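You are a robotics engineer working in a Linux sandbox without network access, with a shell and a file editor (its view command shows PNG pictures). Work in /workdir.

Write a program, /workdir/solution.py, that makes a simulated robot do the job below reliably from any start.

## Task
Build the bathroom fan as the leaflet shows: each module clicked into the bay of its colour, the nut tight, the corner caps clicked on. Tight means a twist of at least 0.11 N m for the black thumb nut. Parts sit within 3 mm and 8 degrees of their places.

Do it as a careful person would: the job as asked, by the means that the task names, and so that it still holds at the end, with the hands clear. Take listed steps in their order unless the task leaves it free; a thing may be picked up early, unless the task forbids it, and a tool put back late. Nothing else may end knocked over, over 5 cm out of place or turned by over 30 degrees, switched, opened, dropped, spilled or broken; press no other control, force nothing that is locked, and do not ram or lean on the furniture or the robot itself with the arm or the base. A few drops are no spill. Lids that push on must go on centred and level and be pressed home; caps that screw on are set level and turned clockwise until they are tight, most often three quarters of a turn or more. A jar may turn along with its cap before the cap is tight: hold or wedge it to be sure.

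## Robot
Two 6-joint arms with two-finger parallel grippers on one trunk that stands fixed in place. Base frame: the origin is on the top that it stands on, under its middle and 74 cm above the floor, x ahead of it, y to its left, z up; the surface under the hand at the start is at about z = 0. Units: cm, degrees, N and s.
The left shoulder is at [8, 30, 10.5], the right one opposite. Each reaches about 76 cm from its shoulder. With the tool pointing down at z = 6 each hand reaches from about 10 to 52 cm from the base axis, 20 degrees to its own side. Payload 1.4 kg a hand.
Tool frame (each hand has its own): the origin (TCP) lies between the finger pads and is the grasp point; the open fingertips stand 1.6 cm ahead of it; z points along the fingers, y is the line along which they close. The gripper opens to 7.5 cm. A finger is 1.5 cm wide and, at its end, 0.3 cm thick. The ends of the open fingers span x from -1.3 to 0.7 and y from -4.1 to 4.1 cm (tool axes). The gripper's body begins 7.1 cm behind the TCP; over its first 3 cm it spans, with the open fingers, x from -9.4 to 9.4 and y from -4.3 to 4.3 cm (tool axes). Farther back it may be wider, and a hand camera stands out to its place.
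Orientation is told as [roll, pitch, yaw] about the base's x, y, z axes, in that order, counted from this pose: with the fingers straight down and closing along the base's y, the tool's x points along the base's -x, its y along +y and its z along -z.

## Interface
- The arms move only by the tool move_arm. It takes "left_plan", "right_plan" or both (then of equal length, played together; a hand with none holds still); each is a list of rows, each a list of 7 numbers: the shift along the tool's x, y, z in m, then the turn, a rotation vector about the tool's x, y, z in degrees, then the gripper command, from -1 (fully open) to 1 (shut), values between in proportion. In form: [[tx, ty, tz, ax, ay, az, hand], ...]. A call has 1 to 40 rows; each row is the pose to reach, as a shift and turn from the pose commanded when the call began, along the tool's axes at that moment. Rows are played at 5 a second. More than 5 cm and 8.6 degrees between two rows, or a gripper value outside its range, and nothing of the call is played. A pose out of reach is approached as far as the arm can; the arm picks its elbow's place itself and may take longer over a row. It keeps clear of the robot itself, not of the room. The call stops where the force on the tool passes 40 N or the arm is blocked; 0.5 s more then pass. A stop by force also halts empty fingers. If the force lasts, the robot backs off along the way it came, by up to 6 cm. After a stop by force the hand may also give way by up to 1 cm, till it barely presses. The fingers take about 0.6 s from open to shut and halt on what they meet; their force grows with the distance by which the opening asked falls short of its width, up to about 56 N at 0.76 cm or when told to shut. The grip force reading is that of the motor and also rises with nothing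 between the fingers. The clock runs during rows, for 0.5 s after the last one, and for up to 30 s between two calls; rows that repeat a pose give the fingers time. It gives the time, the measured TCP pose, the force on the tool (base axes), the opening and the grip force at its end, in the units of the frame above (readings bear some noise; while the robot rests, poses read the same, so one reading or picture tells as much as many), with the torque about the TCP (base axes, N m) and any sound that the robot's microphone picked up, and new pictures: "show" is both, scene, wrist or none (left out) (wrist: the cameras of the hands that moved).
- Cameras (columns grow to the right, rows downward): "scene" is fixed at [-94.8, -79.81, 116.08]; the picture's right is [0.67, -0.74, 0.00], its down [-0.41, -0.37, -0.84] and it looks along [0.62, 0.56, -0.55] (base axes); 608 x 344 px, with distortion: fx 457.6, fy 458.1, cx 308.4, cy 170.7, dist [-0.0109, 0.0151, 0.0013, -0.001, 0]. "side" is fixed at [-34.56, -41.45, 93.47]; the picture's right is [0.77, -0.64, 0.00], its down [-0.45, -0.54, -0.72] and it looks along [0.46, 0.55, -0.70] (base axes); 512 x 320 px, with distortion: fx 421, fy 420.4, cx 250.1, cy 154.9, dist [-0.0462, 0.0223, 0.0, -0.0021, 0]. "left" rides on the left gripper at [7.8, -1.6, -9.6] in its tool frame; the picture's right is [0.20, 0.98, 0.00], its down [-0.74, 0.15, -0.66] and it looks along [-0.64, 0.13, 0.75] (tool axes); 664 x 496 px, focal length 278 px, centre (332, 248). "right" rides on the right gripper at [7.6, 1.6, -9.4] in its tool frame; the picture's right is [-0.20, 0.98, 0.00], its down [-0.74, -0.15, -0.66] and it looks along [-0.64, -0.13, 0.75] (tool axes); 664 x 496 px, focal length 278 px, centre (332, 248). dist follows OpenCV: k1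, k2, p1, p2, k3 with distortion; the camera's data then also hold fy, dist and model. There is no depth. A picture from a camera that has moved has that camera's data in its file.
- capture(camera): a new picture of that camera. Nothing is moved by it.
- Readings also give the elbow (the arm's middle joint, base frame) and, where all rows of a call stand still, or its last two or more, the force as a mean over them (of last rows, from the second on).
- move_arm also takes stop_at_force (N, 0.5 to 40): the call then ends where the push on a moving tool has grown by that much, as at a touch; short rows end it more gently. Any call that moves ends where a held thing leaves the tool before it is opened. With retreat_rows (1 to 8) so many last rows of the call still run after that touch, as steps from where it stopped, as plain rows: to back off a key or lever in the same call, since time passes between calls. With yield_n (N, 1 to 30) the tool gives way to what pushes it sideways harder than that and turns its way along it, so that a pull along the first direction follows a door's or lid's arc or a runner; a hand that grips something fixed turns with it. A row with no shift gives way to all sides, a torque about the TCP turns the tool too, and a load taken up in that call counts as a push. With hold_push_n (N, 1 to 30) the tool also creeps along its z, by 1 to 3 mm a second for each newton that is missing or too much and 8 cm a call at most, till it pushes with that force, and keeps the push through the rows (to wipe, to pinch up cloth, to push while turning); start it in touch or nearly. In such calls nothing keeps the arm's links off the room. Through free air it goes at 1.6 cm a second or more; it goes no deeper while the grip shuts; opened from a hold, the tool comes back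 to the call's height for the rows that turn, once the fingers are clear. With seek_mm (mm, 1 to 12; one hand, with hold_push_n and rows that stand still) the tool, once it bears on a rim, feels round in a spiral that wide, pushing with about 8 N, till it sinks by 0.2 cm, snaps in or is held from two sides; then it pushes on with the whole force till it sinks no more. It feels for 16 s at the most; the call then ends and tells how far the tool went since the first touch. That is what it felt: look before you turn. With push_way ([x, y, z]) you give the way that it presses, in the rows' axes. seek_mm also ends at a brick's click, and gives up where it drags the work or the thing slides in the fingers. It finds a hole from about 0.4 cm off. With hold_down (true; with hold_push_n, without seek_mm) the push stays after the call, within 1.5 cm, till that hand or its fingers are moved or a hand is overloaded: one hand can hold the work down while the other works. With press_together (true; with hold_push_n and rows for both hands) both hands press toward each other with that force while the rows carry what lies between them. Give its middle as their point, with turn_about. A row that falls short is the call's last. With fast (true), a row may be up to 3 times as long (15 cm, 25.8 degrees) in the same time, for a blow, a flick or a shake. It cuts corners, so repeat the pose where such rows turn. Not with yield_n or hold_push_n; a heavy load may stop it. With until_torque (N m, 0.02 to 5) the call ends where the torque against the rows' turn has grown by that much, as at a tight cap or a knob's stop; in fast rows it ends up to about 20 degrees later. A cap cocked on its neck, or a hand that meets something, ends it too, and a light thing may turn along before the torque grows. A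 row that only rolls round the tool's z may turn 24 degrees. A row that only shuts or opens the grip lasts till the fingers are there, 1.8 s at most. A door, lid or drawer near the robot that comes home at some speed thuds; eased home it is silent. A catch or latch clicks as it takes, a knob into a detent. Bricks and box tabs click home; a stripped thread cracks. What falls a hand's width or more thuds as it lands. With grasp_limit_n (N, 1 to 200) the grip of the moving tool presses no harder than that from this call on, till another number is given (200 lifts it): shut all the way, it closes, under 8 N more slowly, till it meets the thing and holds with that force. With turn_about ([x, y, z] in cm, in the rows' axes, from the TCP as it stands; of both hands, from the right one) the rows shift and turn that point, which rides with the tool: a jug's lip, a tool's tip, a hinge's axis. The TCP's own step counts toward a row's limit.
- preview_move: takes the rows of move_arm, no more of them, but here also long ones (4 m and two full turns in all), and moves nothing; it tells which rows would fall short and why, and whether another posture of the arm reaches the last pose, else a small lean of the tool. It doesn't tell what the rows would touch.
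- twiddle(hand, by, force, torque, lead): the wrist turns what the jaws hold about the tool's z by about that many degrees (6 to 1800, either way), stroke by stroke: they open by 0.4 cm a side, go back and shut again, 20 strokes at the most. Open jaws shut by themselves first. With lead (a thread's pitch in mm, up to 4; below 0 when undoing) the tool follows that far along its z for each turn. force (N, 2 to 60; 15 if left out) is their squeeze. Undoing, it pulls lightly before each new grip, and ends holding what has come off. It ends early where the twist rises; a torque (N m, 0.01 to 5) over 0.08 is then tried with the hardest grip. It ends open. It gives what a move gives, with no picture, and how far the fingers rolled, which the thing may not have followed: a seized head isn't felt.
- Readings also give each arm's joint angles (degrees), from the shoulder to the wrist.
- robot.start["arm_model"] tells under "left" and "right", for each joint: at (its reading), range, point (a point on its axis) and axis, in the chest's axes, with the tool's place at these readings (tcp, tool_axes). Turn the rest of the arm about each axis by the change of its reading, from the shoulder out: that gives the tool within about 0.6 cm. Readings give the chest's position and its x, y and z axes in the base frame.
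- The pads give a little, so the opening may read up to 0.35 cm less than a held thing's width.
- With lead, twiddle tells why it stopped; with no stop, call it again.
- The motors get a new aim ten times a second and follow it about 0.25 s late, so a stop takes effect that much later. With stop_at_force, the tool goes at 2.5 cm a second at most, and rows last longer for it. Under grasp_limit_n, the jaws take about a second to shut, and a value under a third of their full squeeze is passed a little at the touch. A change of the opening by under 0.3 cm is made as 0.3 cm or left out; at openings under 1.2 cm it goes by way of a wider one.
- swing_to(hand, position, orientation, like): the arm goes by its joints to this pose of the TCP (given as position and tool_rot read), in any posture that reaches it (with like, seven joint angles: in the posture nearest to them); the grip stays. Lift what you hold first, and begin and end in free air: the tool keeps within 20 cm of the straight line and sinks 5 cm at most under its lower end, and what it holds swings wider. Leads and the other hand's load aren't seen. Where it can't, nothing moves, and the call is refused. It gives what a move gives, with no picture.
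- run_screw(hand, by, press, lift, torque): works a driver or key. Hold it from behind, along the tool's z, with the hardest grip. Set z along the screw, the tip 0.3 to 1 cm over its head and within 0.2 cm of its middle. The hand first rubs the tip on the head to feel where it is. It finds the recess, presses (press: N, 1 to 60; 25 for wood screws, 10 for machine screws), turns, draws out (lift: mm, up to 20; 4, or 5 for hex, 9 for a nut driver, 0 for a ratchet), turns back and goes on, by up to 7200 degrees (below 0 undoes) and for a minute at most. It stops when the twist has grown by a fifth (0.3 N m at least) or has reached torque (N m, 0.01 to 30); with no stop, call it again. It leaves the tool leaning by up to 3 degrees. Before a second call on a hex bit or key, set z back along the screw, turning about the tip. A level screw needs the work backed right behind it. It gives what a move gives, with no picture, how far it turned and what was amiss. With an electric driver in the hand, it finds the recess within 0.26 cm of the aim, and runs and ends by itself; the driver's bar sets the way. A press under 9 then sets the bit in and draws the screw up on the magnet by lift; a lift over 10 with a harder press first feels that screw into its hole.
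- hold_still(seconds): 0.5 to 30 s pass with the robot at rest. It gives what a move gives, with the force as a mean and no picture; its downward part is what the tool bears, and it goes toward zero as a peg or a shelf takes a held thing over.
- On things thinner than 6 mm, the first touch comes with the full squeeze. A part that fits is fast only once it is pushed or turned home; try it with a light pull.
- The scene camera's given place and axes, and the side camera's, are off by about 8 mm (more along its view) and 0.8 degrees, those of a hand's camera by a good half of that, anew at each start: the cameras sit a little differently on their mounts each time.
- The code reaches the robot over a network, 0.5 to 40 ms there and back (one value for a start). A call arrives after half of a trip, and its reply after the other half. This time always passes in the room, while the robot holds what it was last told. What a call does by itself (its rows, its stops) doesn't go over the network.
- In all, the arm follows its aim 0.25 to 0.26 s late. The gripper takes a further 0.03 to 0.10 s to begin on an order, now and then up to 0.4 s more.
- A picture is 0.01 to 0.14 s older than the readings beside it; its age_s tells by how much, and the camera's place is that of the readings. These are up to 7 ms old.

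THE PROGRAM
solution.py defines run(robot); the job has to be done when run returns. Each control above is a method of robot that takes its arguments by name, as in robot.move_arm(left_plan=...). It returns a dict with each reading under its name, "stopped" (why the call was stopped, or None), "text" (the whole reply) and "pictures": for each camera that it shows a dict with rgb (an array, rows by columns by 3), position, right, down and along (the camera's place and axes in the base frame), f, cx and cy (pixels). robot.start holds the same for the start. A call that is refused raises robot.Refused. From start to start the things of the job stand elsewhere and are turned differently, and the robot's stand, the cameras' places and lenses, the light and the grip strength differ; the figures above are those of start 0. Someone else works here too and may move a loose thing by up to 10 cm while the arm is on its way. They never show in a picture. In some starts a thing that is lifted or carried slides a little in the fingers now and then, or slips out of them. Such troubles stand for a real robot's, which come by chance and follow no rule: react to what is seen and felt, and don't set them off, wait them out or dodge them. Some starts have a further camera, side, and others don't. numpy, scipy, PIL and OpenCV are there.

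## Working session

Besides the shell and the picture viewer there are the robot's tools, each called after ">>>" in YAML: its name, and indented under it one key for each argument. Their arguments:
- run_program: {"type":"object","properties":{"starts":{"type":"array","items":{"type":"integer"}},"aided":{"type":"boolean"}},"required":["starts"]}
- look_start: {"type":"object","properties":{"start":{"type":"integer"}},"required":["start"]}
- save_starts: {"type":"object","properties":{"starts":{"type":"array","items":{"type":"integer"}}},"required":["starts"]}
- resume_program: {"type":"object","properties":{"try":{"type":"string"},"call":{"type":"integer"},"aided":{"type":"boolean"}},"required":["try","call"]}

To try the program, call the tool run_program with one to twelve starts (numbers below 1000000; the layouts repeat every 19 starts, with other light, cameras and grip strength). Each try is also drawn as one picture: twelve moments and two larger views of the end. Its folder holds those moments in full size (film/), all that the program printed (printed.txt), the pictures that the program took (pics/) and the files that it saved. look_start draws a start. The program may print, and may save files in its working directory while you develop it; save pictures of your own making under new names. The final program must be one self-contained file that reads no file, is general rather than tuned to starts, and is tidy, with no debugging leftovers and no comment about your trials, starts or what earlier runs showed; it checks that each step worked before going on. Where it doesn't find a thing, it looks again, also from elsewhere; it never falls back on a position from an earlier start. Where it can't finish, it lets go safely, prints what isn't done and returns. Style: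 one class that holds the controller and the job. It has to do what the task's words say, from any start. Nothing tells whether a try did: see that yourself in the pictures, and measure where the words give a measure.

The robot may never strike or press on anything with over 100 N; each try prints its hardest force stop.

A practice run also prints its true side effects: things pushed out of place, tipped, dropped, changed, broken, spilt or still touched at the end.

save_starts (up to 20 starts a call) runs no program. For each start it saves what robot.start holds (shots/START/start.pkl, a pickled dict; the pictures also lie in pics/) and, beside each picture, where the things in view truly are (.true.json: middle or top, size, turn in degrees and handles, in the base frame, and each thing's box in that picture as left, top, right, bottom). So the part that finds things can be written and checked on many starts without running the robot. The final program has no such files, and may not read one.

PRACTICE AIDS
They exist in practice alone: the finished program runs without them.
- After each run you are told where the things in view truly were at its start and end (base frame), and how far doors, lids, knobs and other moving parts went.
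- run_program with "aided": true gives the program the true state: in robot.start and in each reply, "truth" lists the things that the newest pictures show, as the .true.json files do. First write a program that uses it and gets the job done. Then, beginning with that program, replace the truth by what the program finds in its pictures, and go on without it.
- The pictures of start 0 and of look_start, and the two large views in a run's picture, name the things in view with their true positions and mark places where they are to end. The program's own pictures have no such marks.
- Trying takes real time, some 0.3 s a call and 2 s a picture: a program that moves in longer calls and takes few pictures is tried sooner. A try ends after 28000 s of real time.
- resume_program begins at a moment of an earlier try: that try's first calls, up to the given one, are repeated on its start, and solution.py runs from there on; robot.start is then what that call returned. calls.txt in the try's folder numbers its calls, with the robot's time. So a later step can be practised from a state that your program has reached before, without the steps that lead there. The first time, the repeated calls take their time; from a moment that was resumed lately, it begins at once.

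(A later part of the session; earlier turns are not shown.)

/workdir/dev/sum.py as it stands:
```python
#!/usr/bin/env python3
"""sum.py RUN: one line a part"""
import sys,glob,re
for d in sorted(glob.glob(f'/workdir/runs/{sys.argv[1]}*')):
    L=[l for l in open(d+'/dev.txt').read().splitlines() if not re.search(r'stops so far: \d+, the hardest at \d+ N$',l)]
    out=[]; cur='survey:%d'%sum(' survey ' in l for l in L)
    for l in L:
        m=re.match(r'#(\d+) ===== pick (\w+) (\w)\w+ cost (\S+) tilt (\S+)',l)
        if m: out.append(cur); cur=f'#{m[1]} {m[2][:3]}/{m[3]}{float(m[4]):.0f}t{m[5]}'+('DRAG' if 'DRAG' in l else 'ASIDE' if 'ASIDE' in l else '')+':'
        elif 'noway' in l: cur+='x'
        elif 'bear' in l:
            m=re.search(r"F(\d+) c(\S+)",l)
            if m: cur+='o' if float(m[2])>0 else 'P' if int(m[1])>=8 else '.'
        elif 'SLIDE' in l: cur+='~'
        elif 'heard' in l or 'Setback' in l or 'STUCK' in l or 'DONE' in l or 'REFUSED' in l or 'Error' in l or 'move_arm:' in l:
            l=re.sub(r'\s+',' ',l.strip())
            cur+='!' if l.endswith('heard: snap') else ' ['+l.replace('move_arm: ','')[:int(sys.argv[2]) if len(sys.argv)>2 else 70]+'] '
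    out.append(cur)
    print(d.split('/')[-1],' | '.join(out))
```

>>> run_program:
  starts: [260,296,317,336,314,320,334,353,304,309,313,306]

```text
start 260: the program ran to its end; ended at 1271 s after 641 calls; force stops 0; side effects: none; picture: runs/057_start260/film.png
truly, at the start (base frame, cm): fan motor middle [17.6, 46.6, 3.6], turned 41.0 degrees; grey impeller middle [30.9, 64.9, 1.2], turned 89.0 degrees; fan grille middle [34.6, 47.9, 1.9], turned 81.0 degrees; green timer module middle [17.4, -9.5, 0.9], turned 92.0 degrees; orange terminal block middle [23.4, 10.9, 0.9], turned 4.0 degrees; black capacitor middle [40.2, 23.4, 0.9], turned 162.0 degrees; blue damp sensor middle [35.9, 7.5, 0.9], turned -141.0 degrees; black thumb nut middle [7.3, 13.7, 0.7], turned -77.0 degrees; grey corner cap middle [28.9, 10.9, 0.7], turned 83.0 degrees; grey corner cap middle [39.0, -16.4, 0.7], turned 92.0 degrees; grey corner cap middle [11.7, -2.9, 0.7], turned 74.0 degrees; grey corner cap middle [21.6, 5.9, 0.7], turned 178.0 degrees; fan carton middle [52.1, -26.9, 8.5], turned -99.0 degrees; fan housing middle [26.5, 25.0, 5.9], turned -90.0 degrees; leaflet middle [61.8, 12.9, 13.3], turned -90.0 degrees
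truly, at the end (base frame, cm): grey impeller middle [26.4, 25.0, 6.7], turned -30.0 degrees; fan grille middle [26.5, 24.9, 9.5], turned 0.0 degrees; green timer module middle [32.7, 25.0, 8.3], turned 90.0 degrees; black capacitor middle [26.5, 31.1, 8.3], turned 90.0 degrees; grey corner cap middle [19.9, 18.3, 10.5], turned 85.0 degrees; grey corner cap middle [33.1, 31.6, 10.5], turned -176.0 degrees; grey corner cap middle [33.1, 18.4, 10.5], turned -151.0 degrees; fan carton middle [52.6, -26.8, 8.5], turned -102.0 degrees
DONE t=1270

start 296: the program did not end by itself; ended at 79 s after 30 calls; force stops 0; side effects: none; picture: runs/057_start296/film.png
truly, at the start (base frame, cm): fan motor middle [44.3, 19.3, 3.6], turned 59.0 degrees; grey impeller middle [51.2, 16.6, 1.2], turned -158.0 degrees; fan grille middle [58.8, -4.8, 1.9], turned -170.0 degrees; green timer module middle [37.4, 16.4, 0.9], turned -43.0 degrees; black capacitor middle [30.8, -10.1, 0.9], turned 7.0 degrees; blue damp sensor middle [1.9, 9.3, 0.9], turned 100.0 degrees; black thumb nut middle [23.6, 21.2, 0.7], turned 52.0 degrees; grey corner cap middle [41.4, -11.0, 0.7], turned 165.0 degrees; grey corner cap middle [16.9, -17.2, 0.7], turned 131.0 degrees; grey corner cap middle [25.5, -13.1, 0.7], turned 65.0 degrees; grey corner cap middle [15.8, 19.8, 0.7], turned 139.0 degrees; fan housing middle [35.0, 3.5, 5.9], turned -180.0 degrees
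truly, at the end (base frame, cm): fan motor middle [44.3, 19.3, 3.6], turned 59.0 degrees; grey impeller middle [51.2, 16.6, 1.2], turned -158.0 degrees; fan grille middle [58.8, -4.8, 1.9], turned -170.0 degrees; green timer module middle [37.4, 16.4, 0.9], turned -43.0 degrees; black capacitor middle [30.8, -10.1, 0.9], turned 7.0 degrees; blue damp sensor middle [1.9, 9.3, 0.9], turned 100.0 degrees; black thumb nut middle [23.6, 21.2, 0.7], turned 52.0 degrees; grey corner cap middle [41.4, -11.0, 0.7], turned 165.0 degrees; grey corner cap middle [16.9, -17.2, 0.7], turned 131.0 degrees; grey corner cap middle [25.5, -13.1, 0.7], turned 65.0 degrees; grey corner cap middle [15.8, 19.8, 0.7], turned 139.0 degrees; fan housing middle [35.0, 3.5, 5.9], turned -180.0 degrees

start 317: the program ran to its end; ended at 1290 s after 639 calls; force stops 0; side effects: none; picture: runs/057_start317/film.png
truly, at the start (base frame, cm): fan motor middle [17.6, 46.6, 3.6], turned 41.0 degrees; grey impeller middle [30.9, 64.9, 1.2], turned 89.0 degrees; fan grille middle [34.6, 47.9, 1.9], turned 81.0 degrees; green timer module middle [17.4, -9.5, 0.9], turned 92.0 degrees; orange terminal block middle [23.4, 10.9, 0.9], turned 4.0 degrees; black capacitor middle [40.2, 23.4, 0.9], turned 162.0 degrees; blue damp sensor middle [35.9, 7.5, 0.9], turned -141.0 degrees; black thumb nut middle [7.3, 13.7, 0.7], turned -77.0 degrees; grey corner cap middle [28.9, 10.9, 0.7], turned 83.0 degrees; grey corner cap middle [39.0, -16.4, 0.7], turned 92.0 degrees; grey corner cap middle [11.7, -2.9, 0.7], turned 74.0 degrees; grey corner cap middle [21.6, 5.9, 0.7], turned 178.0 degrees; fan carton middle [52.1, -26.9, 8.5], turned -99.0 degrees; fan housing middle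 [26.5, 25.0, 5.9], turned -90.0 degrees; leaflet middle [61.8, 12.9, 13.3], turned -90.0 degrees
truly, at the end (base frame, cm): fan motor middle [26.5, 25.0, 5.4], turned -92.0 degrees; grey impeller middle [26.4, 25.0, 6.7], turned -39.0 degrees; fan grille middle [26.5, 25.1, 9.5], turned 0.0 degrees; green timer module middle [32.6, 25.1, 8.3], turned 91.0 degrees; orange terminal block middle [20.3, 25.0, 8.3], turned -89.0 degrees; black capacitor middle [26.5, 31.2, 8.3], turned 91.0 degrees; blue damp sensor middle [26.5, 18.9, 8.3], turned -89.0 degrees; black thumb nut middle [26.5, 25.0, 8.6], turned -42.0 degrees; grey corner cap middle [19.9, 18.4, 10.5], turned 83.0 degrees; grey corner cap middle [33.1, 31.7, 10.5], turned 123.0 degrees; grey corner cap middle [33.1, 18.5, 10.5], turned -165.0 degrees; fan carton middle [52.1, -26.9, 8.5], turned -99.0 degrees
DONE t=1290

start 336: the program ran to its end; ended at 1577 s after 746 calls; force stops 0; side effects: none; picture: runs/057_start336/film.png
truly, at the start (base frame, cm): fan motor middle [17.6, 46.6, 3.6], turned 41.0 degrees; grey impeller middle [30.9, 64.9, 1.2], turned 89.0 degrees; fan grille middle [34.6, 47.9, 1.9], turned 81.0 degrees; green timer module middle [17.4, -9.5, 0.9], turned 92.0 degrees; orange terminal block middle [23.4, 10.9, 0.9], turned 4.0 degrees; black capacitor middle [40.2, 23.4, 0.9], turned 162.0 degrees; blue damp sensor middle [35.9, 7.5, 0.9], turned -141.0 degrees; black thumb nut middle [7.3, 13.7, 0.7], turned -77.0 degrees; grey corner cap middle [28.9, 10.9, 0.7], turned 83.0 degrees; grey corner cap middle [39.0, -16.4, 0.7], turned 92.0 degrees; grey corner cap middle [11.7, -2.9, 0.7], turned 74.0 degrees; grey corner cap middle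 [21.6, 5.9, 0.7], turned 178.0 degrees; fan carton middle [52.1, -26.9, 8.5], turned -99.0 degrees; fan housing middle [26.5, 25.0, 5.9], turned -90.0 degrees; leaflet middle [61.8, 12.9, 13.3], turned -90.0 degrees
truly, at the end (base frame, cm): fan motor middle [26.5, 25.0, 5.4], turned -92.0 degrees; grey impeller middle [26.4, 25.0, 6.7], turned -33.0 degrees; fan grille middle [26.5, 25.0, 9.5], turned 0.0 degrees; green timer module middle [32.6, 25.0, 8.2], turned 91.0 degrees; orange terminal block middle [20.3, 25.0, 8.3], turned -89.0 degrees; black capacitor middle [26.4, 31.2, 8.3], turned 91.0 degrees; grey corner cap middle [33.1, 18.4, 10.5], turned 158.0 degrees; grey corner cap middle [33.0, 31.6, 10.5], turned 164.0 degrees; grey corner cap middle [19.9, 18.4, 10.5], turned -156.0 degrees
DONE t=1576

start 314: the program ran to its end; ended at 1266 s after 647 calls; force stops 0; side effects: none; picture: runs/057_start314/film.png
truly, at the start (base frame, cm): fan motor middle [40.5, 26.4, 3.6], turned 70.0 degrees; grey impeller middle [12.8, 59.6, 1.2], turned 46.0 degrees; fan grille middle [32.7, 46.1, 1.9], turned -119.0 degrees; green timer module middle [39.3, 16.7, 0.9], turned 51.0 degrees; orange terminal block middle [38.3, -0.9, 0.9], turned 36.0 degrees; black capacitor middle [29.2, 9.8, 0.9], turned -111.0 degrees; blue damp sensor middle [20.2, 5.6, 0.9], turned -122.0 degrees; black thumb nut middle [35.7, 11.6, 0.7], turned -165.0 degrees; grey corner cap middle [11.0, 4.5, 0.7], turned 154.0 degrees; grey corner cap middle [19.9, -14.5, 0.7], turned 101.0 degrees; grey corner cap middle [43.5, -10.2, 0.7], turned 68.0 degrees; grey corner cap middle [48.1, 6.0, 0.7], turned 162.0 degrees; fan carton middle [52.0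, -27.0, 8.5], turned -99.0 degrees; fan housing middle [26.5, 25.0, 5.9], turned -90.0 degrees; leaflet middle [62.0, 34.1, 13.3], turned -88.0 degrees
truly, at the end (base frame, cm): fan motor middle [26.5, 25.0, 5.4], turned -92.0 degrees; grey impeller middle [26.4, 25.1, 6.7], turned -48.0 degrees; fan grille middle [26.5, 24.9, 9.5], turned 180.0 degrees; green timer module middle [32.6, 24.9, 8.3], turned -90.0 degrees; blue damp sensor middle [26.4, 18.8, 8.3], turned -89.0 degrees; grey corner cap middle [33.0, 18.3, 10.5], turned -146.0 degrees; grey corner cap middle [33.1, 31.5, 10.5], turned 110.0 degrees; grey corner cap middle [19.8, 18.4, 10.5], turned 128.0 degrees; fan carton middle [52.0, -27.0, 8.5], turned -99.0 degrees
DONE t=1266

start 320: the program ran to its end; ended at 1243 s after 631 calls; force stops 0; side effects: none; picture: runs/057_start320/film.png
truly, at the start (base frame, cm): fan motor middle [43.4, 24.6, 3.6], turned -70.0 degrees; grey impeller middle [19.7, 51.3, 1.2], turned 151.0 degrees; fan grille middle [40.8, 46.6, 1.9], turned 90.0 degrees; green timer module middle [47.3, 10.3, 0.9], turned 117.0 degrees; orange terminal block middle [18.7, 1.1, 0.9], turned 176.0 degrees; blue damp sensor middle [28.4, 6.5, 0.9], turned 129.0 degrees; black thumb nut middle [13.0, 12.6, 0.7], turned 141.0 degrees; grey corner cap middle [15.9, -10.5, 0.7], turned -89.0 degrees; grey corner cap middle [23.0, 8.6, 0.7], turned 46.0 degrees; grey corner cap middle [39.8, 17.4, 0.7], turned 90.0 degrees; grey corner cap middle [48.0, 4.0, 0.7], turned 42.0 degrees; fan carton middle [52.0, -27.0, 8.5], turned -99.0 degrees; fan housing middle [26.5, 25.0, 5.9], turned -90.0 degrees; leaflet middle [62.6, 18.6, 13.3], turned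 -89.0 degrees
truly, at the end (base frame, cm): fan motor middle [26.5, 25.0, 5.4], turned 88.0 degrees; grey impeller middle [26.5, 24.9, 6.7], turned 116.0 degrees; fan grille middle [26.5, 25.0, 9.5], turned 90.0 degrees; green timer module middle [32.6, 25.0, 8.3], turned 89.0 degrees; grey corner cap middle [33.1, 18.4, 10.5], turned -29.0 degrees; grey corner cap middle [19.9, 18.4, 10.5], turned 29.0 degrees; grey corner cap middle [33.1, 31.6, 10.5], turned 100.0 degrees; fan carton middle [52.0, -27.0, 8.5], turned -99.0 degrees
DONE t=1242

start 334: the program ran to its end; ended at 2238 s after 910 calls; force stops 1, the hardest at 40 N; side effects: none; picture: runs/057_start334/film.png
truly, at the start (base frame, cm): fan motor middle [44.3, 19.3, 3.6], turned 59.0 degrees; grey impeller middle [51.2, 16.6, 1.2], turned -158.0 degrees; fan grille middle [58.8, -4.8, 1.9], turned -170.0 degrees; green timer module middle [37.4, 16.4, 0.9], turned -43.0 degrees; orange terminal block middle [8.0, -2.8, 0.9], turned -108.0 degrees; black capacitor middle [30.8, -10.1, 0.9], turned 7.0 degrees; blue damp sensor middle [1.9, 9.3, 0.9], turned 100.0 degrees; black thumb nut middle [23.6, 21.2, 0.7], turned 52.0 degrees; grey corner cap middle [41.4, -11.0, 0.7], turned 165.0 degrees; fan housing middle [35.0, 3.5, 5.9], turned -180.0 degrees
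truly, at the end (base frame, cm): fan motor middle [34.9, 3.4, 5.4], turned 178.0 degrees; grey impeller middle [35.0, 3.4, 6.7], turned 139.0 degrees; fan grille middle [34.9, 3.4, 9.5], turned -180.0 degrees; green timer module middle [34.9, -2.7, 8.2], turned -1.0 degrees; orange terminal block middle [35.0, 9.6, 8.3], turned -180.0 degrees; black capacitor middle [41.1, 3.4, 8.3], turned 1.0 degrees; blue damp sensor middle [28.8, 3.4, 8.3], turned 179.0 degrees; black thumb nut middle [34.9, 3.4, 8.6], turned -6.0 degrees; grey corner cap middle [41.6, 10.0, 10.5], turned -166.0 degrees
DONE t=2238

start 353: the program ran to its end; ended at 1337 s after 658 calls; force stops 0; side effects: none; picture: runs/057_start353/film.png
truly, at the start (base frame, cm): fan motor middle [44.3, 19.3, 3.6], turned 59.0 degrees; grey impeller middle [51.2, 16.6, 1.2], turned -158.0 degrees; fan grille middle [58.8, -4.8, 1.9], turned -170.0 degrees; green timer module middle [37.4, 16.4, 0.9], turned -43.0 degrees; orange terminal block middle [8.0, -2.8, 0.9], turned -108.0 degrees; black capacitor middle [30.8, -10.1, 0.9], turned 7.0 degrees; blue damp sensor middle [1.9, 9.3, 0.9], turned 100.0 degrees; black thumb nut middle [23.6, 21.2, 0.7], turned 52.0 degrees; grey corner cap middle [41.4, -11.0, 0.7], turned 165.0 degrees; grey corner cap middle [16.9, -17.2, 0.7], turned 131.0 degrees; grey corner cap middle [15.8, 19.8, 0.7], turned 139.0 degrees; fan housing middle [35.0, 3.5, 5.9], turned -180.0 degrees
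truly, at the end (base frame, cm): fan motor middle [34.9, 3.5, 5.4], turned -2.0 degrees; grey impeller middle [35.0, 3.6, 6.7], turned -146.0 degrees; fan grille middle [34.9, 3.5, 9.5], turned 180.0 degrees; green timer module middle [34.9, -2.6, 8.3], turned 0.0 degrees; orange terminal block middle [34.9, 9.7, 8.3], turned 0.0 degrees; black capacitor middle [41.1, 3.5, 8.3], turned 0.0 degrees; blue damp sensor middle [28.8, 3.5, 8.3], turned 0.0 degrees; black thumb nut middle [34.9, 3.5, 8.6], turned 23.0 degrees; grey corner cap middle [41.5, 10.1, 10.5], turned 134.0 degrees; grey corner cap middle [41.5, -3.1, 10.5], turned 71.0 degrees; grey corner cap middle [28.3, 10.1, 10.5], turned 91.0 degrees; grey corner cap middle [28.3, -3.1, 10.5], turned 138.0 degrees
DONE t=1337

start 304: the program ran to its end; ended at 1190 s after 617 calls; force stops 0; side effects: none; picture: runs/057_start304/film.png
truly, at the start (base frame, cm): fan motor middle [15.5, 42.9, 3.6], turned 175.0 degrees; grey impeller middle [20.5, 63.3, 1.2], turned 104.0 degrees; fan grille middle [32.7, 47.2, 1.9], turned -83.0 degrees; green timer module middle [18.1, -9.2, 0.9], turned -92.0 degrees; orange terminal block middle [30.6, 6.7, 0.9], turned 16.0 degrees; black capacitor middle [11.6, 6.5, 0.9], turned -110.0 degrees; blue damp sensor middle [29.2, -12.7, 0.9], turned -71.0 degrees; black thumb nut middle [7.8, 16.1, 0.7], turned 176.0 degrees; grey corner cap middle [18.1, 6.4, 0.7], turned -106.0 degrees; grey corner cap middle [26.0, 1.7, 0.7], turned 71.0 degrees; grey corner cap middle [30.5, 2.7, 0.7], turned -82.0 degrees; grey corner cap middle [28.5, 11.9, 0.7], turned 161.0 degrees; fan carton middle [52.0, -27.0, 8.5], turned -99.0 degrees; fan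 housing middle [26.5, 25.0, 5.9], turned -90.0 degrees; leaflet middle [57.6, 18.7, 13.3], turned -103.0 degrees
truly, at the end (base frame, cm): fan motor middle [26.5, 25.0, 5.4], turned 88.0 degrees; grey impeller middle [26.5, 25.0, 6.7], turned 10.0 degrees; fan grille middle [26.6, 25.0, 9.5], turned -90.0 degrees; green timer module middle [32.7, 25.0, 8.3], turned -90.0 degrees; blue damp sensor middle [26.6, 18.9, 8.3], turned 90.0 degrees; grey corner cap middle [33.1, 31.6, 10.5], turned -45.0 degrees; grey corner cap middle [33.2, 18.4, 10.5], turned 72.0 degrees; grey corner cap middle [20.0, 18.4, 10.5], turned 161.0 degrees; fan carton middle [52.0, -27.0, 8.5], turned -99.0 degrees
DONE t=1190

start 309: the program ran to its end; ended at 1439 s after 691 calls; force stops 0; side effects: none; picture: runs/057_start309/film.png
truly, at the start (base frame, cm): fan motor middle [41.9, 17.9, 3.6], turned -4.0 degrees; grey impeller middle [58.2, 11.9, 1.2], turned 118.0 degrees; fan grille middle [57.7, -9.8, 1.9], turned 106.0 degrees; green timer module middle [21.4, 14.5, 0.9], turned 44.0 degrees; orange terminal block middle [29.8, -16.4, 0.9], turned -96.0 degrees; black capacitor middle [48.3, 5.0, 0.9], turned 67.0 degrees; blue damp sensor middle [4.5, 12.6, 0.9], turned -131.0 degrees; black thumb nut middle [11.8, 11.8, 0.7], turned 9.0 degrees; grey corner cap middle [4.3, -8.2, 0.7], turned -164.0 degrees; grey corner cap middle [40.2, -9.0, 0.7], turned 107.0 degrees; grey corner cap middle [21.6, 1.4, 0.7], turned -103.0 degrees; grey corner cap middle [16.2, 24.3, 0.7], turned -117.0 degrees; leaflet middle [37.4, -34.9, 13.3], turned -179.0 degrees; fan housing middle [35.0, 3.5, 5.9], turned 180.0 degrees
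truly, at the end (base frame, cm): fan motor middle [34.9, 3.5, 5.4], turned -2.0 degrees; grey impeller middle [34.9, 3.4, 6.7], turned 123.0 degrees; fan grille middle [34.9, 3.4, 9.5], turned -180.0 degrees; green timer module middle [34.9, -2.7, 8.3], turned 0.0 degrees; orange terminal block middle [34.9, 9.6, 8.3], turned -180.0 degrees; black capacitor middle [41.1, 3.5, 8.3], turned -179.0 degrees; blue damp sensor middle [28.8, 3.4, 8.3], turned -179.0 degrees; black thumb nut middle [34.9, 3.5, 8.6], turned 134.0 degrees; grey corner cap middle [41.5, -3.1, 10.5], turned -44.0 degrees; grey corner cap middle [28.3, 10.0, 10.5], turned -43.0 degrees; grey corner cap middle [41.5, 10.1, 10.5], turned -106.0 degrees; grey corner cap middle [28.3, -3.2, 10.5], turned -56.0 degrees; leaflet middle [37.4, -34.9, 13.3], turned -179.0 degrees
DONE t=1439

start 313: the program ran to its end; ended at 1315 s after 671 calls; force stops 0; side effects: none; picture: runs/057_start313/film.png
truly, at the start (base frame, cm): fan motor middle [53.2, -36.2, 3.6], turned 152.0 degrees; grey impeller middle [55.3, -62.8, 1.2], turned 67.0 degrees; fan grille middle [33.2, -52.5, 1.9], turned -43.0 degrees; green timer module middle [20.8, -13.2, 0.9], turned 178.0 degrees; orange terminal block middle [39.0, -17.7, 0.9], turned 36.0 degrees; black capacitor middle [33.0, -16.5, 0.9], turned -42.0 degrees; blue damp sensor middle [12.4, -20.8, 0.9], turned 22.0 degrees; black thumb nut middle [12.4, -34.4, 0.7], turned -91.0 degrees; grey corner cap middle [26.3, -14.8, 0.7], turned -145.0 degrees; grey corner cap middle [14.8, -15.0, 0.7], turned 142.0 degrees; grey corner cap middle [24.4, -9.1, 0.7], turned -22.0 degrees; grey corner cap middle [29.5, -6.7, 0.7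], turned 128.0 degrees; leaflet middle [1.3, -53.2, 13.3], turned 134.0 degrees; fan housing middle [27.2, -29.3, 5.9], turned 135.0 degrees
truly, at the end (base frame, cm): fan motor middle [27.3, -29.3, 5.4], turned 133.0 degrees; grey impeller middle [27.4, -29.5, 6.7], turned 136.0 degrees; fan grille middle [27.3, -29.3, 9.5], turned -45.0 degrees; green timer module middle [22.9, -33.7, 8.3], turned 134.0 degrees; orange terminal block middle [31.6, -25.0, 8.3], turned -45.0 degrees; black capacitor middle [31.6, -33.7, 8.3], turned -45.0 degrees; grey corner cap middle [27.2, -20.0, 10.5], turned -130.0 degrees; grey corner cap middle [27.3, -38.7, 10.5], turned 66.0 degrees; grey corner cap middle [36.6, -29.3, 10.5], turned -68.0 degrees; grey corner cap middle [17.9, -29.4, 10.5], turned 82.0 degrees; leaflet middle [1.3, -53.2, 13.3], turned 134.0 degrees; fan housing middle [27.3, -29.3, 5.9], turned 135.0 degrees
DONE t=1315

start 306: the program ran to its end; ended at 1166 s after 598 calls; force stops 0; side effects: none; picture: runs/057_start306/film.png
truly, at the start (base frame, cm): fan motor middle [15.8, 53.5, 3.6], turned -52.0 degrees; grey impeller middle [31.3, 62.2, 1.2], turned 151.0 degrees; fan grille middle [31.7, 46.1, 1.9], turned -92.0 degrees; green timer module middle [12.1, 13.5, 0.9], turned -39.0 degrees; orange terminal block middle [22.6, -14.6, 0.9], turned 123.0 degrees; black capacitor middle [28.3, 8.7, 0.9], turned 29.0 degrees; blue damp sensor middle [37.8, -8.2, 0.9], turned -156.0 degrees; black thumb nut middle [20.9, 0.3, 0.7], turned 5.0 degrees; grey corner cap middle [41.8, 23.7, 0.7], turned 30.0 degrees; grey corner cap middle [33.7, 13.4, 0.7], turned -75.0 degrees; grey corner cap middle [12.3,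 26.0, 0.7], turned -25.0 degrees; grey corner cap middle [37.7, 11.3, 0.7], turned -82.0 degrees; fan carton middle [52.0, -27.0, 8.5], turned -99.0 degrees; fan housing middle [26.5, 25.0, 5.9], turned -90.0 degrees; leaflet middle [56.8, 24.8, 13.3], turned -87.0 degrees
truly, at the end (base frame, cm): grey impeller middle [26.4, 25.0, 6.7], turned 29.0 degrees; fan grille middle [26.5, 25.1, 9.5], turned 180.0 degrees; blue damp sensor middle [26.5, 18.9, 8.3], turned -91.0 degrees; grey corner cap middle [33.1, 18.4, 10.5], turned 87.0 degrees; grey corner cap middle [19.9, 18.5, 10.5], turned -169.0 degrees; grey corner cap middle [12.3, 26.0, 0.7], turned -25.0 degrees; grey corner cap middle [19.9, 31.7, 10.5], turned 37.0 degrees; fan carton middle [52.0, -27.0, 8.5], turned -99.0 degrees
STUCK
```

```bash
cd /workdir; ls -la --time-style=full-iso runs/057_start*/calls.txt runs/057_start296/ | cut -c30-120; tail -5 runs/057_start296/printed.txt; tail -8 runs/057_start296/dev.txt | cut -c1-200; tail -3 runs/057_start296/calls.txt; python3 dev/sum.py 057 120 2>&1 | cut -c1-1500
```

```text
7 1970-01-01 00:00:00.000000000 +0000 runs/057_start260/calls.txt
2 1970-01-01 00:00:00.000000000 +0000 runs/057_start296/calls.txt
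0 1970-01-01 00:00:00.000000000 +0000 runs/057_start304/calls.txt
6 1970-01-01 00:00:00.000000000 +0000 runs/057_start306/calls.txt
8 1970-01-01 00:00:00.000000000 +0000 runs/057_start309/calls.txt
5 1970-01-01 00:00:00.000000000 +0000 runs/057_start313/calls.txt
0 1970-01-01 00:00:00.000000000 +0000 runs/057_start314/calls.txt
4 1970-01-01 00:00:00.000000000 +0000 runs/057_start317/calls.txt
9 1970-01-01 00:00:00.000000000 +0000 runs/057_start320/calls.txt
4 1970-01-01 00:00:00.000000000 +0000 runs/057_start334/calls.txt
3 1970-01-01 00:00:00.000000000 +0000 runs/057_start336/calls.txt
0 1970-01-01 00:00:00.000000000 +0000 runs/057_start353/calls.txt



 4096 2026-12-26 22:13:25.488972391 +0000 .
12288 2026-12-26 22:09:36.864982659 +0000 ..
  602 1970-01-01 00:00:00.000000000 +0000 calls.txt
    0 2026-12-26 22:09:40.432982498 +0000 dev.txt
 4096 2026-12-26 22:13:25.244972402 +0000 film
40380 1970-01-01 00:00:00.000000000 +0000 film.png
 4096 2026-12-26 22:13:01.179073663 +0000 pics
    0 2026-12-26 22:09:37.384982635 +0000 printed.txt
25781 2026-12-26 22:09:36.883596095 +0000 solution.py
28 72.0 s move_arm
29 75.5 s preview_move
30 78.8 s move_arm
057_start260 survey:20 | #59 mot/l2t10:..P | #80 imp/l0t0:....P | #103 nut/l0t0:..oP | #431 blu/l0t0:..o.PP!P | #456 bla/l1t0:...P!P | #479 ora/l1t0:...P!P | #502 gre/l1t0:...PP!P | #528 gri/l1t0:.o.P | #549 cap/l4t5:.o.!P | #569 cap/l9t10: [Setback: the cap part has moved]  | #572 cap/l3t0:...!P | #590 cap/l4t0: [Setback: the cap part isn't where it was]  | #597 cap/l4t5:.o.!P | #617 cap/l8t35:...!P [DONE t=1270] 
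057_start296 survey:0
057_start304 survey:15 | #39 mot/l4t10:..P | #57 imp/l0t0:.o...P | #80 nut/l0t0:..oP | #408 blu/l1t0:..o.PP!P | #435 bla/l1t0:...P!P | #458 ora/l1t0:...P!P | #481 gre/l1t0:..oPP!P | #505 gri/l0t0:.o.P | #525 cap/l3t0:.o.!P | #545 cap/l3t5:.o..!P | #566 cap/l3t0:.o.!P | #586 cap/l3t5: [Setback: the cap part isn't where it was]  | #597 cap/l3t0:.!. [DONE t=1190] 
057_start306 survey:11 | #38 mot/l4t10:~.o..P | #58 imp/l3t0:....P | #81 nut/l0t0:..ooP | #408 blu/l4t20: [Setback: the blue part has moved]  | #410 blu/l4t20:..oPP!P | #432 bla/l0t0:...P!P | #454 ora/l2t0:...P!P | #477 gre/l1t0:..PP!P | #500 gri/l12t5:..P | #522 cap/l7t5:...!P | #545 cap/l6t15:...!P | #564 cap/l8t5:..!P | #584 cap/l4t5: [Setback: the cap part isn't where it was]  | #590 cap/l22t27DRAG: [Setback: the cap part isn't where it was]  [Setback: a pose is out of reach]  [Setback: a pose is out of reach]  [Setback: a pose is out of reach]  [Setback: a pose is out of reach]  [Setback: a pose is out of reach]  [Setback: a pose is out of reach]  [Setback: a pose is out of reach]  [Setback: a pose is out of reach]  [Setback: a pose is out of reach]  [Setback: a pose is out of reach]  [Setback: a pose is out of reach]  [Setback: a pose is out of reach]  [Setback: a pose is out of reach]  [Setback: a pose is out of reach]  [STUCK] 
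057_start309 survey:24 | #26 mot/l2t10:..P | #45 imp/l5t30:...P | #67 nut/l1t0:...P | #393 blu/l1t0:..o!o | #415 bla/l13t20:..oo.oo.oo.oo.oo [Setback: the black part doesn't go in] . | #486 bla/l3t15:..P!P | #508 ora/l8t35:..P!P | #531 gre/l4t15:..oPP!P | #578 gri/r8t30:.oP | #597 cap/r8t35:..!P [#617 right hand out of reach, approached as far as the arm can: row 1 (row 1: the arm can't take that pose from this pos]  | #619 cap/r8t15:..!P | #642 cap/l5t10:..!P | #663 cap/l7t25:..!P [DONE t=1439] 
057_start313 survey:18 | #51 mot/r3t15:..P | #73 imp/r7t40:... [#90 right hand out of reach, approached as far as the arm can: row 4 (row 4: the arm would meet the robot's body; short ]  [Setback: the hand was stopped] . | #102 imp/r0t0:....P | #125 nut/r2t22DRAG: | #144 nut/r7t30:..oP | #472 blu/r2t0:...PP!P | #495 bla/r3t15:...P!P | #516 ora/r1t0:...PP!P | #540 gre/r2t5:...P!P | #565 gri/r0t0:.o.P | #585 cap/r3t0:...!P | #605 cap/r3t5:...!P | #627 cap/r4t5:...!P | #647 cap/r3t0:..!P [DONE t=1315] 
057_start314 survey:21 | #52 mot/l3t10:..P | #72 imp/l2t0:....P | #93 nut/l0t0:..oP | #420 blu/l0t0:..oPP!P | #443 bla/l0t0:..o.PP!P | #467 ora/l2t0:..P!P | #491 gre/l2t0:..oPP!P | #516 gri/l0t0:.o.P | #539 cap/l6t0:.o.!P | #564 cap/l7t25:..!P | #583 cap/l5t15: [Setback: the cap part isn't where it was]  | #599 cap/l3t0: [Setback: the cap part has moved]  | #605 cap/l3t0:...!P | #623 cap/l3t0:..!P [DONE t=1266] 
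057_start317 survey:13 | #40 mot/l4t10:..P | #61 imp/l1t0:....P | #85 nut/l0t0:..oo.oo.ooP | #422 blu/l0t0:..o.PP!P | #446 bla/l1t0:...P!P | #468 ora/l1t0:...P!P | #491 gre/l1t0:..P!P | #516 gri/l1t0: [#528 stopped in row 3 (left hand): the held thing left the tool; the commanded pose is now the measured one]  [Setback: the arm was stopped on its way]  | #532 gri/l6t0:.oo.P | #555 cap/l4t5:.o.!. | #575 cap/l3t0:...!P | #595 cap/l3t0:..!P | #614 cap/l7t30: [Setback: the cap part has moved]  | #617 cap/l8t35:.o!P [DONE t=1290] 
057_start320 survey:19 | #58 mot/l6t10:..P | #79 imp/l3t0:....P | #100 nut/l0t0:..oP | #429 blu/l1t0:...PP!P | #454 bla/l2t5:...P!P | #475 ora/l1t0:...P!P | #499 gre/l7t10:...PP!P | #523 gri/l1t5:.o.P | #546 cap/l4t5:.o..!P | #568 cap/l4t5:.o.!P | #589 cap/l3t5:..!P | #608 cap/l8t20:..!P [DONE t=1242] 
057_start334 survey:57 [#1 swing_to: heard: thud]  [#45 stopped in row 15 (right hand): the force on the tool passed its limit at 40 N (the readings are from after the stop]  [Setback: the arm was stopped on its way]  | #100 mot/l3t10: [Setback: the fingers don't get to the motor part]  | #113 mot/l3t10: [Setback: the fingers don't get to the motor part]  | #124 mot/l3t10:.oo.oo.oo.oo.oo [Setback: the motor part doesn't go in] . | #210 mot/l2t10:.oo.oo.oo.oo.oo [Setback: the motor part doesn't go in] . | #301 mot/l3t10:.oo.oo.oo...P | #348 imp/l2t10:...P | #371 nut/l1t5:..ooP | #700 blu/r2t5:..PP!P | #725 bla/r5t25:...P!P | #748 ora/r7t30:..oPP!P [#771 right hand out of reach, approached as far as the arm can: row 1 (row 1: the arm can't take that pose from this pos]  | #773 gre/l4t20:..oPPPP! | #805 gri/r6t35:..P | #830 cap/r8t35:..!P [#850 right hand out of reach, approached as far as the arm can: row 1 (row 1: the arm can't take that pose from this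 pos]  | #852 cap/r5t20:..!P | #870 cap/r6t20:.o!P | #890 cap/r5t15:..!P [DONE t=2238] 
057_start336 survey:54 | #133 mot/l2t10:.o.P | #155 imp/l1t0:....P | #178 nut/l0t0:..ooP | #507 blu/l0t0:..o.PP!P | #531 bla/l1t0:..o.P!P | #554 ora/l1t0:..P!P | #575 gre/l1t0:..PPPP! | #602 gri/l0t0:..P | #622 cap/l4t5:.o..!P | #643 cap/l3t0:...!P | #662 cap/l7t30: [Setback: the cap part isn't where it was]  | #686 cap/r14t0ASIDE:. | #701 cap/l3t0:..!P | #722 cap/l3t0:.o.!P [DONE t=1576] 
057_start353 survey:32 [#1 swing_to: heard: thud]  | #38 mot/l3t10:..P | #56 imp/l2t10:...P | #74 nut/l1t5:..P | #404 blu/l2t0:..ooPP!P | #428 bla/l5t10:..P!P | #452 ora/l7t25:...PP!P | #477 gre/l4t20:...P!P | #522 gri/r7t40:..P | #546 cap/r8t35:..!P [#565 right hand out of reach, approached as far as the arm can: row 1 (row 1: the arm can't take that pose from this pos]  | #567 cap/r5t20:..!P | #586 cap/r6t20:.o!P | #605 cap/r5t15: [Setback: the cap part isn't where it was]  | #639 cap/r5t15:!.. [DONE t=1337] 
```

```bash
cd /workdir; ls runs/057_start296/pics | tr '\n' ' '; cat runs/057_start296/calls.txt | tr '\n' ';'; echo; free -g; nproc; tail -45 runs/057_start306/dev.txt | cut -c1-170 | awk '!s[$0]++'; cat dev/main.py dev/job.py
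```

```text
000_left.json 000_left.png 000_right.json 000_right.png 000_scene.json 000_scene.png 000_side.json 000_side.png 008_scene.json 008_scene.png 009_side.json 009_side.png 011_left.json 011_left.png 014_left.json 014_left.png 017_left.json 017_left.png 019_left.json 019_left.png 024_left.json 024_left.png 027_left.json 027_left.png 032_left.json 032_left.png 035_left.json 035_left.png 038_left.json 038_left.png 041_left.json 041_left.png 1 1.4 s swing_to;2 1.4 s preview_move;3 5.9 s move_arm;4 7.0 s swing_to;5 7.3 s preview_move;6 10.0 s move_arm;7 10.0 s capture;8 10.1 s capture;9 11.7 s preview_move;10 16.0 s move_arm;11 18.2 s preview_move;12 19.7 s move_arm;13 21.4 s preview_move;14 22.9 s move_arm;15 24.7 s preview_move;16 26.4 s move_arm;17 30.4 s preview_move;18 34.7 s move_arm;19 37.2 s move_arm;20 44.8 s preview_move;21 52.2 s move_arm;22 54.9 s preview_move;23 58.2 s move_arm;24 59.8 s move_arm;25 63.6 s preview_move;26 67.3 s move_arm;27 69.7 s preview_move;28 72.0 s move_arm;29 75.5 s preview_move;30 78.8 s move_arm;
               total        used        free      shared  buff/cache   available
Mem:               3           0           3           0           0           3
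Swap:              0           0           0
2
#577 cap q0.94 n31 off 0.04 -0.00 -0.05 0.5 0.2 -1.0
#577 grille q0.94 n74 off -0.03 0.04 -0.06 -0.0 0.5 -0.4
#578 cap q0.94 n31 off -0.00 0.00 -0.00 0.0 0.1 -0.0
#578 cap q0.97 n32 off 0.04 -0.01 -0.06 0.4 0.2 -0.7
#578 grille q0.94 n73 off -0.03 0.06 -0.06 -0.0 0.5 -0.2
#579   bear cap h0.65 F2 c0.0 -> Fz 2 at [-0.08  0.09  0.32] None
#580   bear cap h0.00 F3 c0.0 -> Fz 5 at [-0.14  0.06  0.28] None
  #581 move_arm: heard: snap
#581   bear (press) F9 c0.0 Fz 10 [-0.04 -0.02  0.12 -0.24  0.03 -0.03]
#587 cap q0.00 n0 off 0.00 0.00 0.00 -0.0 -0.0 -0.0
#587 cap q0.00 n0 off -0.03 -0.01 0.00 0.0 -0.0 0.0
#584 ===== pick cap left cost 4.3 tilt 5 w 3.2 t=1129 [37.78 11.12] -> [33.16 31.66  9.8 ]
Setback: the cap part isn't where it was
#590 survey left [-73.  -5. 118.  77.  20. -41.] cam [17. 21. 22.] miss ['cap']
#590 cap q0.76 n44 off 0.15 -0.13 0.01 -0.0 0.0 -0.0
#594 cap q0.00 not in view
#590 ===== pick cap left cost 21.5 tilt 27 w 0.0 t=1140 [12.4  26.12] -> DRAG [ 1.04 -7.93  0.  ]
Setback: a pose is out of reach
Traceback (most recent call last):
  File "solution.py", line 2074, in persist
    return super().persist(*a)
           ~~~~~~~~~~~~~~~^^^^
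  File "solution.py", line 1944, in persist
    raise self.Stuck("there were too many setbacks")
<run_path>.FanBuilder.Stuck: there were too many setbacks
Stopped: there were too many setbacks
While withdrawing: a pose is out of reach
    DARE left wary -0.4 at [23. 32. 19.] boxed 1.1 end 7.6 elbow -0.4
Not done: cap
STUCK
def run(robot):
    import contextlib, sys
    spy = Spy(robot)
    with open('dev.txt', 'w') as f, contextlib.redirect_stdout(f):
        try:
            b = Aided(spy)
            main(b, spy)
        except Exception:
            traceback.print_exc(file=sys.stdout)
    spy.save()
    b.dump()
    print(''.join(open('dev.txt').readlines()[-1:])[-200:])
def main(b, spy):
    b.build()
    print('DONE t=%.0f' % spy.clock if all(p.fitted for p in b.parts) else 'STUCK')
```

```bash
cd /workdir; sed -n '/    def best_hold\|    def choose/,$p' src/f_job.py | head -5; grep -n "    def " src/f_job.py; sed -n '/    def drag/,/    def build/p' src/f_job.py | head -10
```

```text
4:    def grasps(kind):
12:    def awkwardness(self, arm, poses, width, height, part):
29:    def holds(self, arm, part):
46:    def carries(self, holds, part):
56:    def on_tip(poses):
61:    def way_out(self, part):
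75:    def drags(self, part):
92:    def fitters(self, part):
97:    def ways(self, part):
99:        def in_order(ways):
112:    def above(self, arm, pose, height):
124:    def sight_load(self, view, doubt):
129:    def read_lettering(self, view):
143:    def follow_part(self, arm, reply, part, slack):
150:    def approach(self, part, way):
170:    def pick(self, part, way):
189:    def width_error(arm, load):
194:    def grip(self, arm, load):
203:    def watch_load(self, arm, reply, doubt=(0.03, 0.01, 0.03, 0.1, 0.3, 0.4)):
216:    def carry(self, arm, goal, height):
224:    def release(self, arm):
232:    def free_spots(self, part, arms):
240:    def put_aside(self, arm):
260:    def drag(self, part, way):
273:    def fetch(self, part):
290:    def headroom(part):
296:    def push(self, arm, pose, force, rocks=6, circle=0.0, swivel=0.0, stride=0.35):
316:    def bear(self, arm, goal, height, force, **motion):
322:    def misfit(self, arm, trouble):
327:    def aim(self, view, seat):
335:    def line_up(self, arm, seat, height):
347:    def feel_rim(self, arm, target, rim):
356:    def work_in(self, arm, target):
371:    def press_top(self, arm, part):
386:    def take_back(self, arm, part):
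393:    def put_in(self, arm, part):
419:    def stroke(self, arm, nut):
431:    def tighten(self, arm, nut):
469:    def recover(self, arm):
486:    def persist(self, step, *arguments):
498:    def get_bearings(self):
516:    def fit(self, part):
535:    def set_down(self, arm):
543:    def build(self):
    def drags(self, part):
        """The ways in which the shut fingers, pressed on a low part's top, can draw it out of a cramped place."""
        step, ways = self.way_out(part) if KINDS[part.kind].top < 3 else None, []
        if step is None:
            return ways
        yaw, tilt, lean = grid(np.arange(0, 360, 10), np.arange(-40, 51, 5), span(30, 5))
        poses = (shift(*part.pose[:3, 3] - 0.3 * step / np.linalg.norm(step) + [0, 0, KINDS[part.kind].top])
                 @ self.on_tip(turn("z", yaw) @ turn("x", lean) @ turn("y", -tilt) @ FINGERS_DOWN))
        for arm in self.arms:
            costs = np.hypot(tilt, lean) / 12
```

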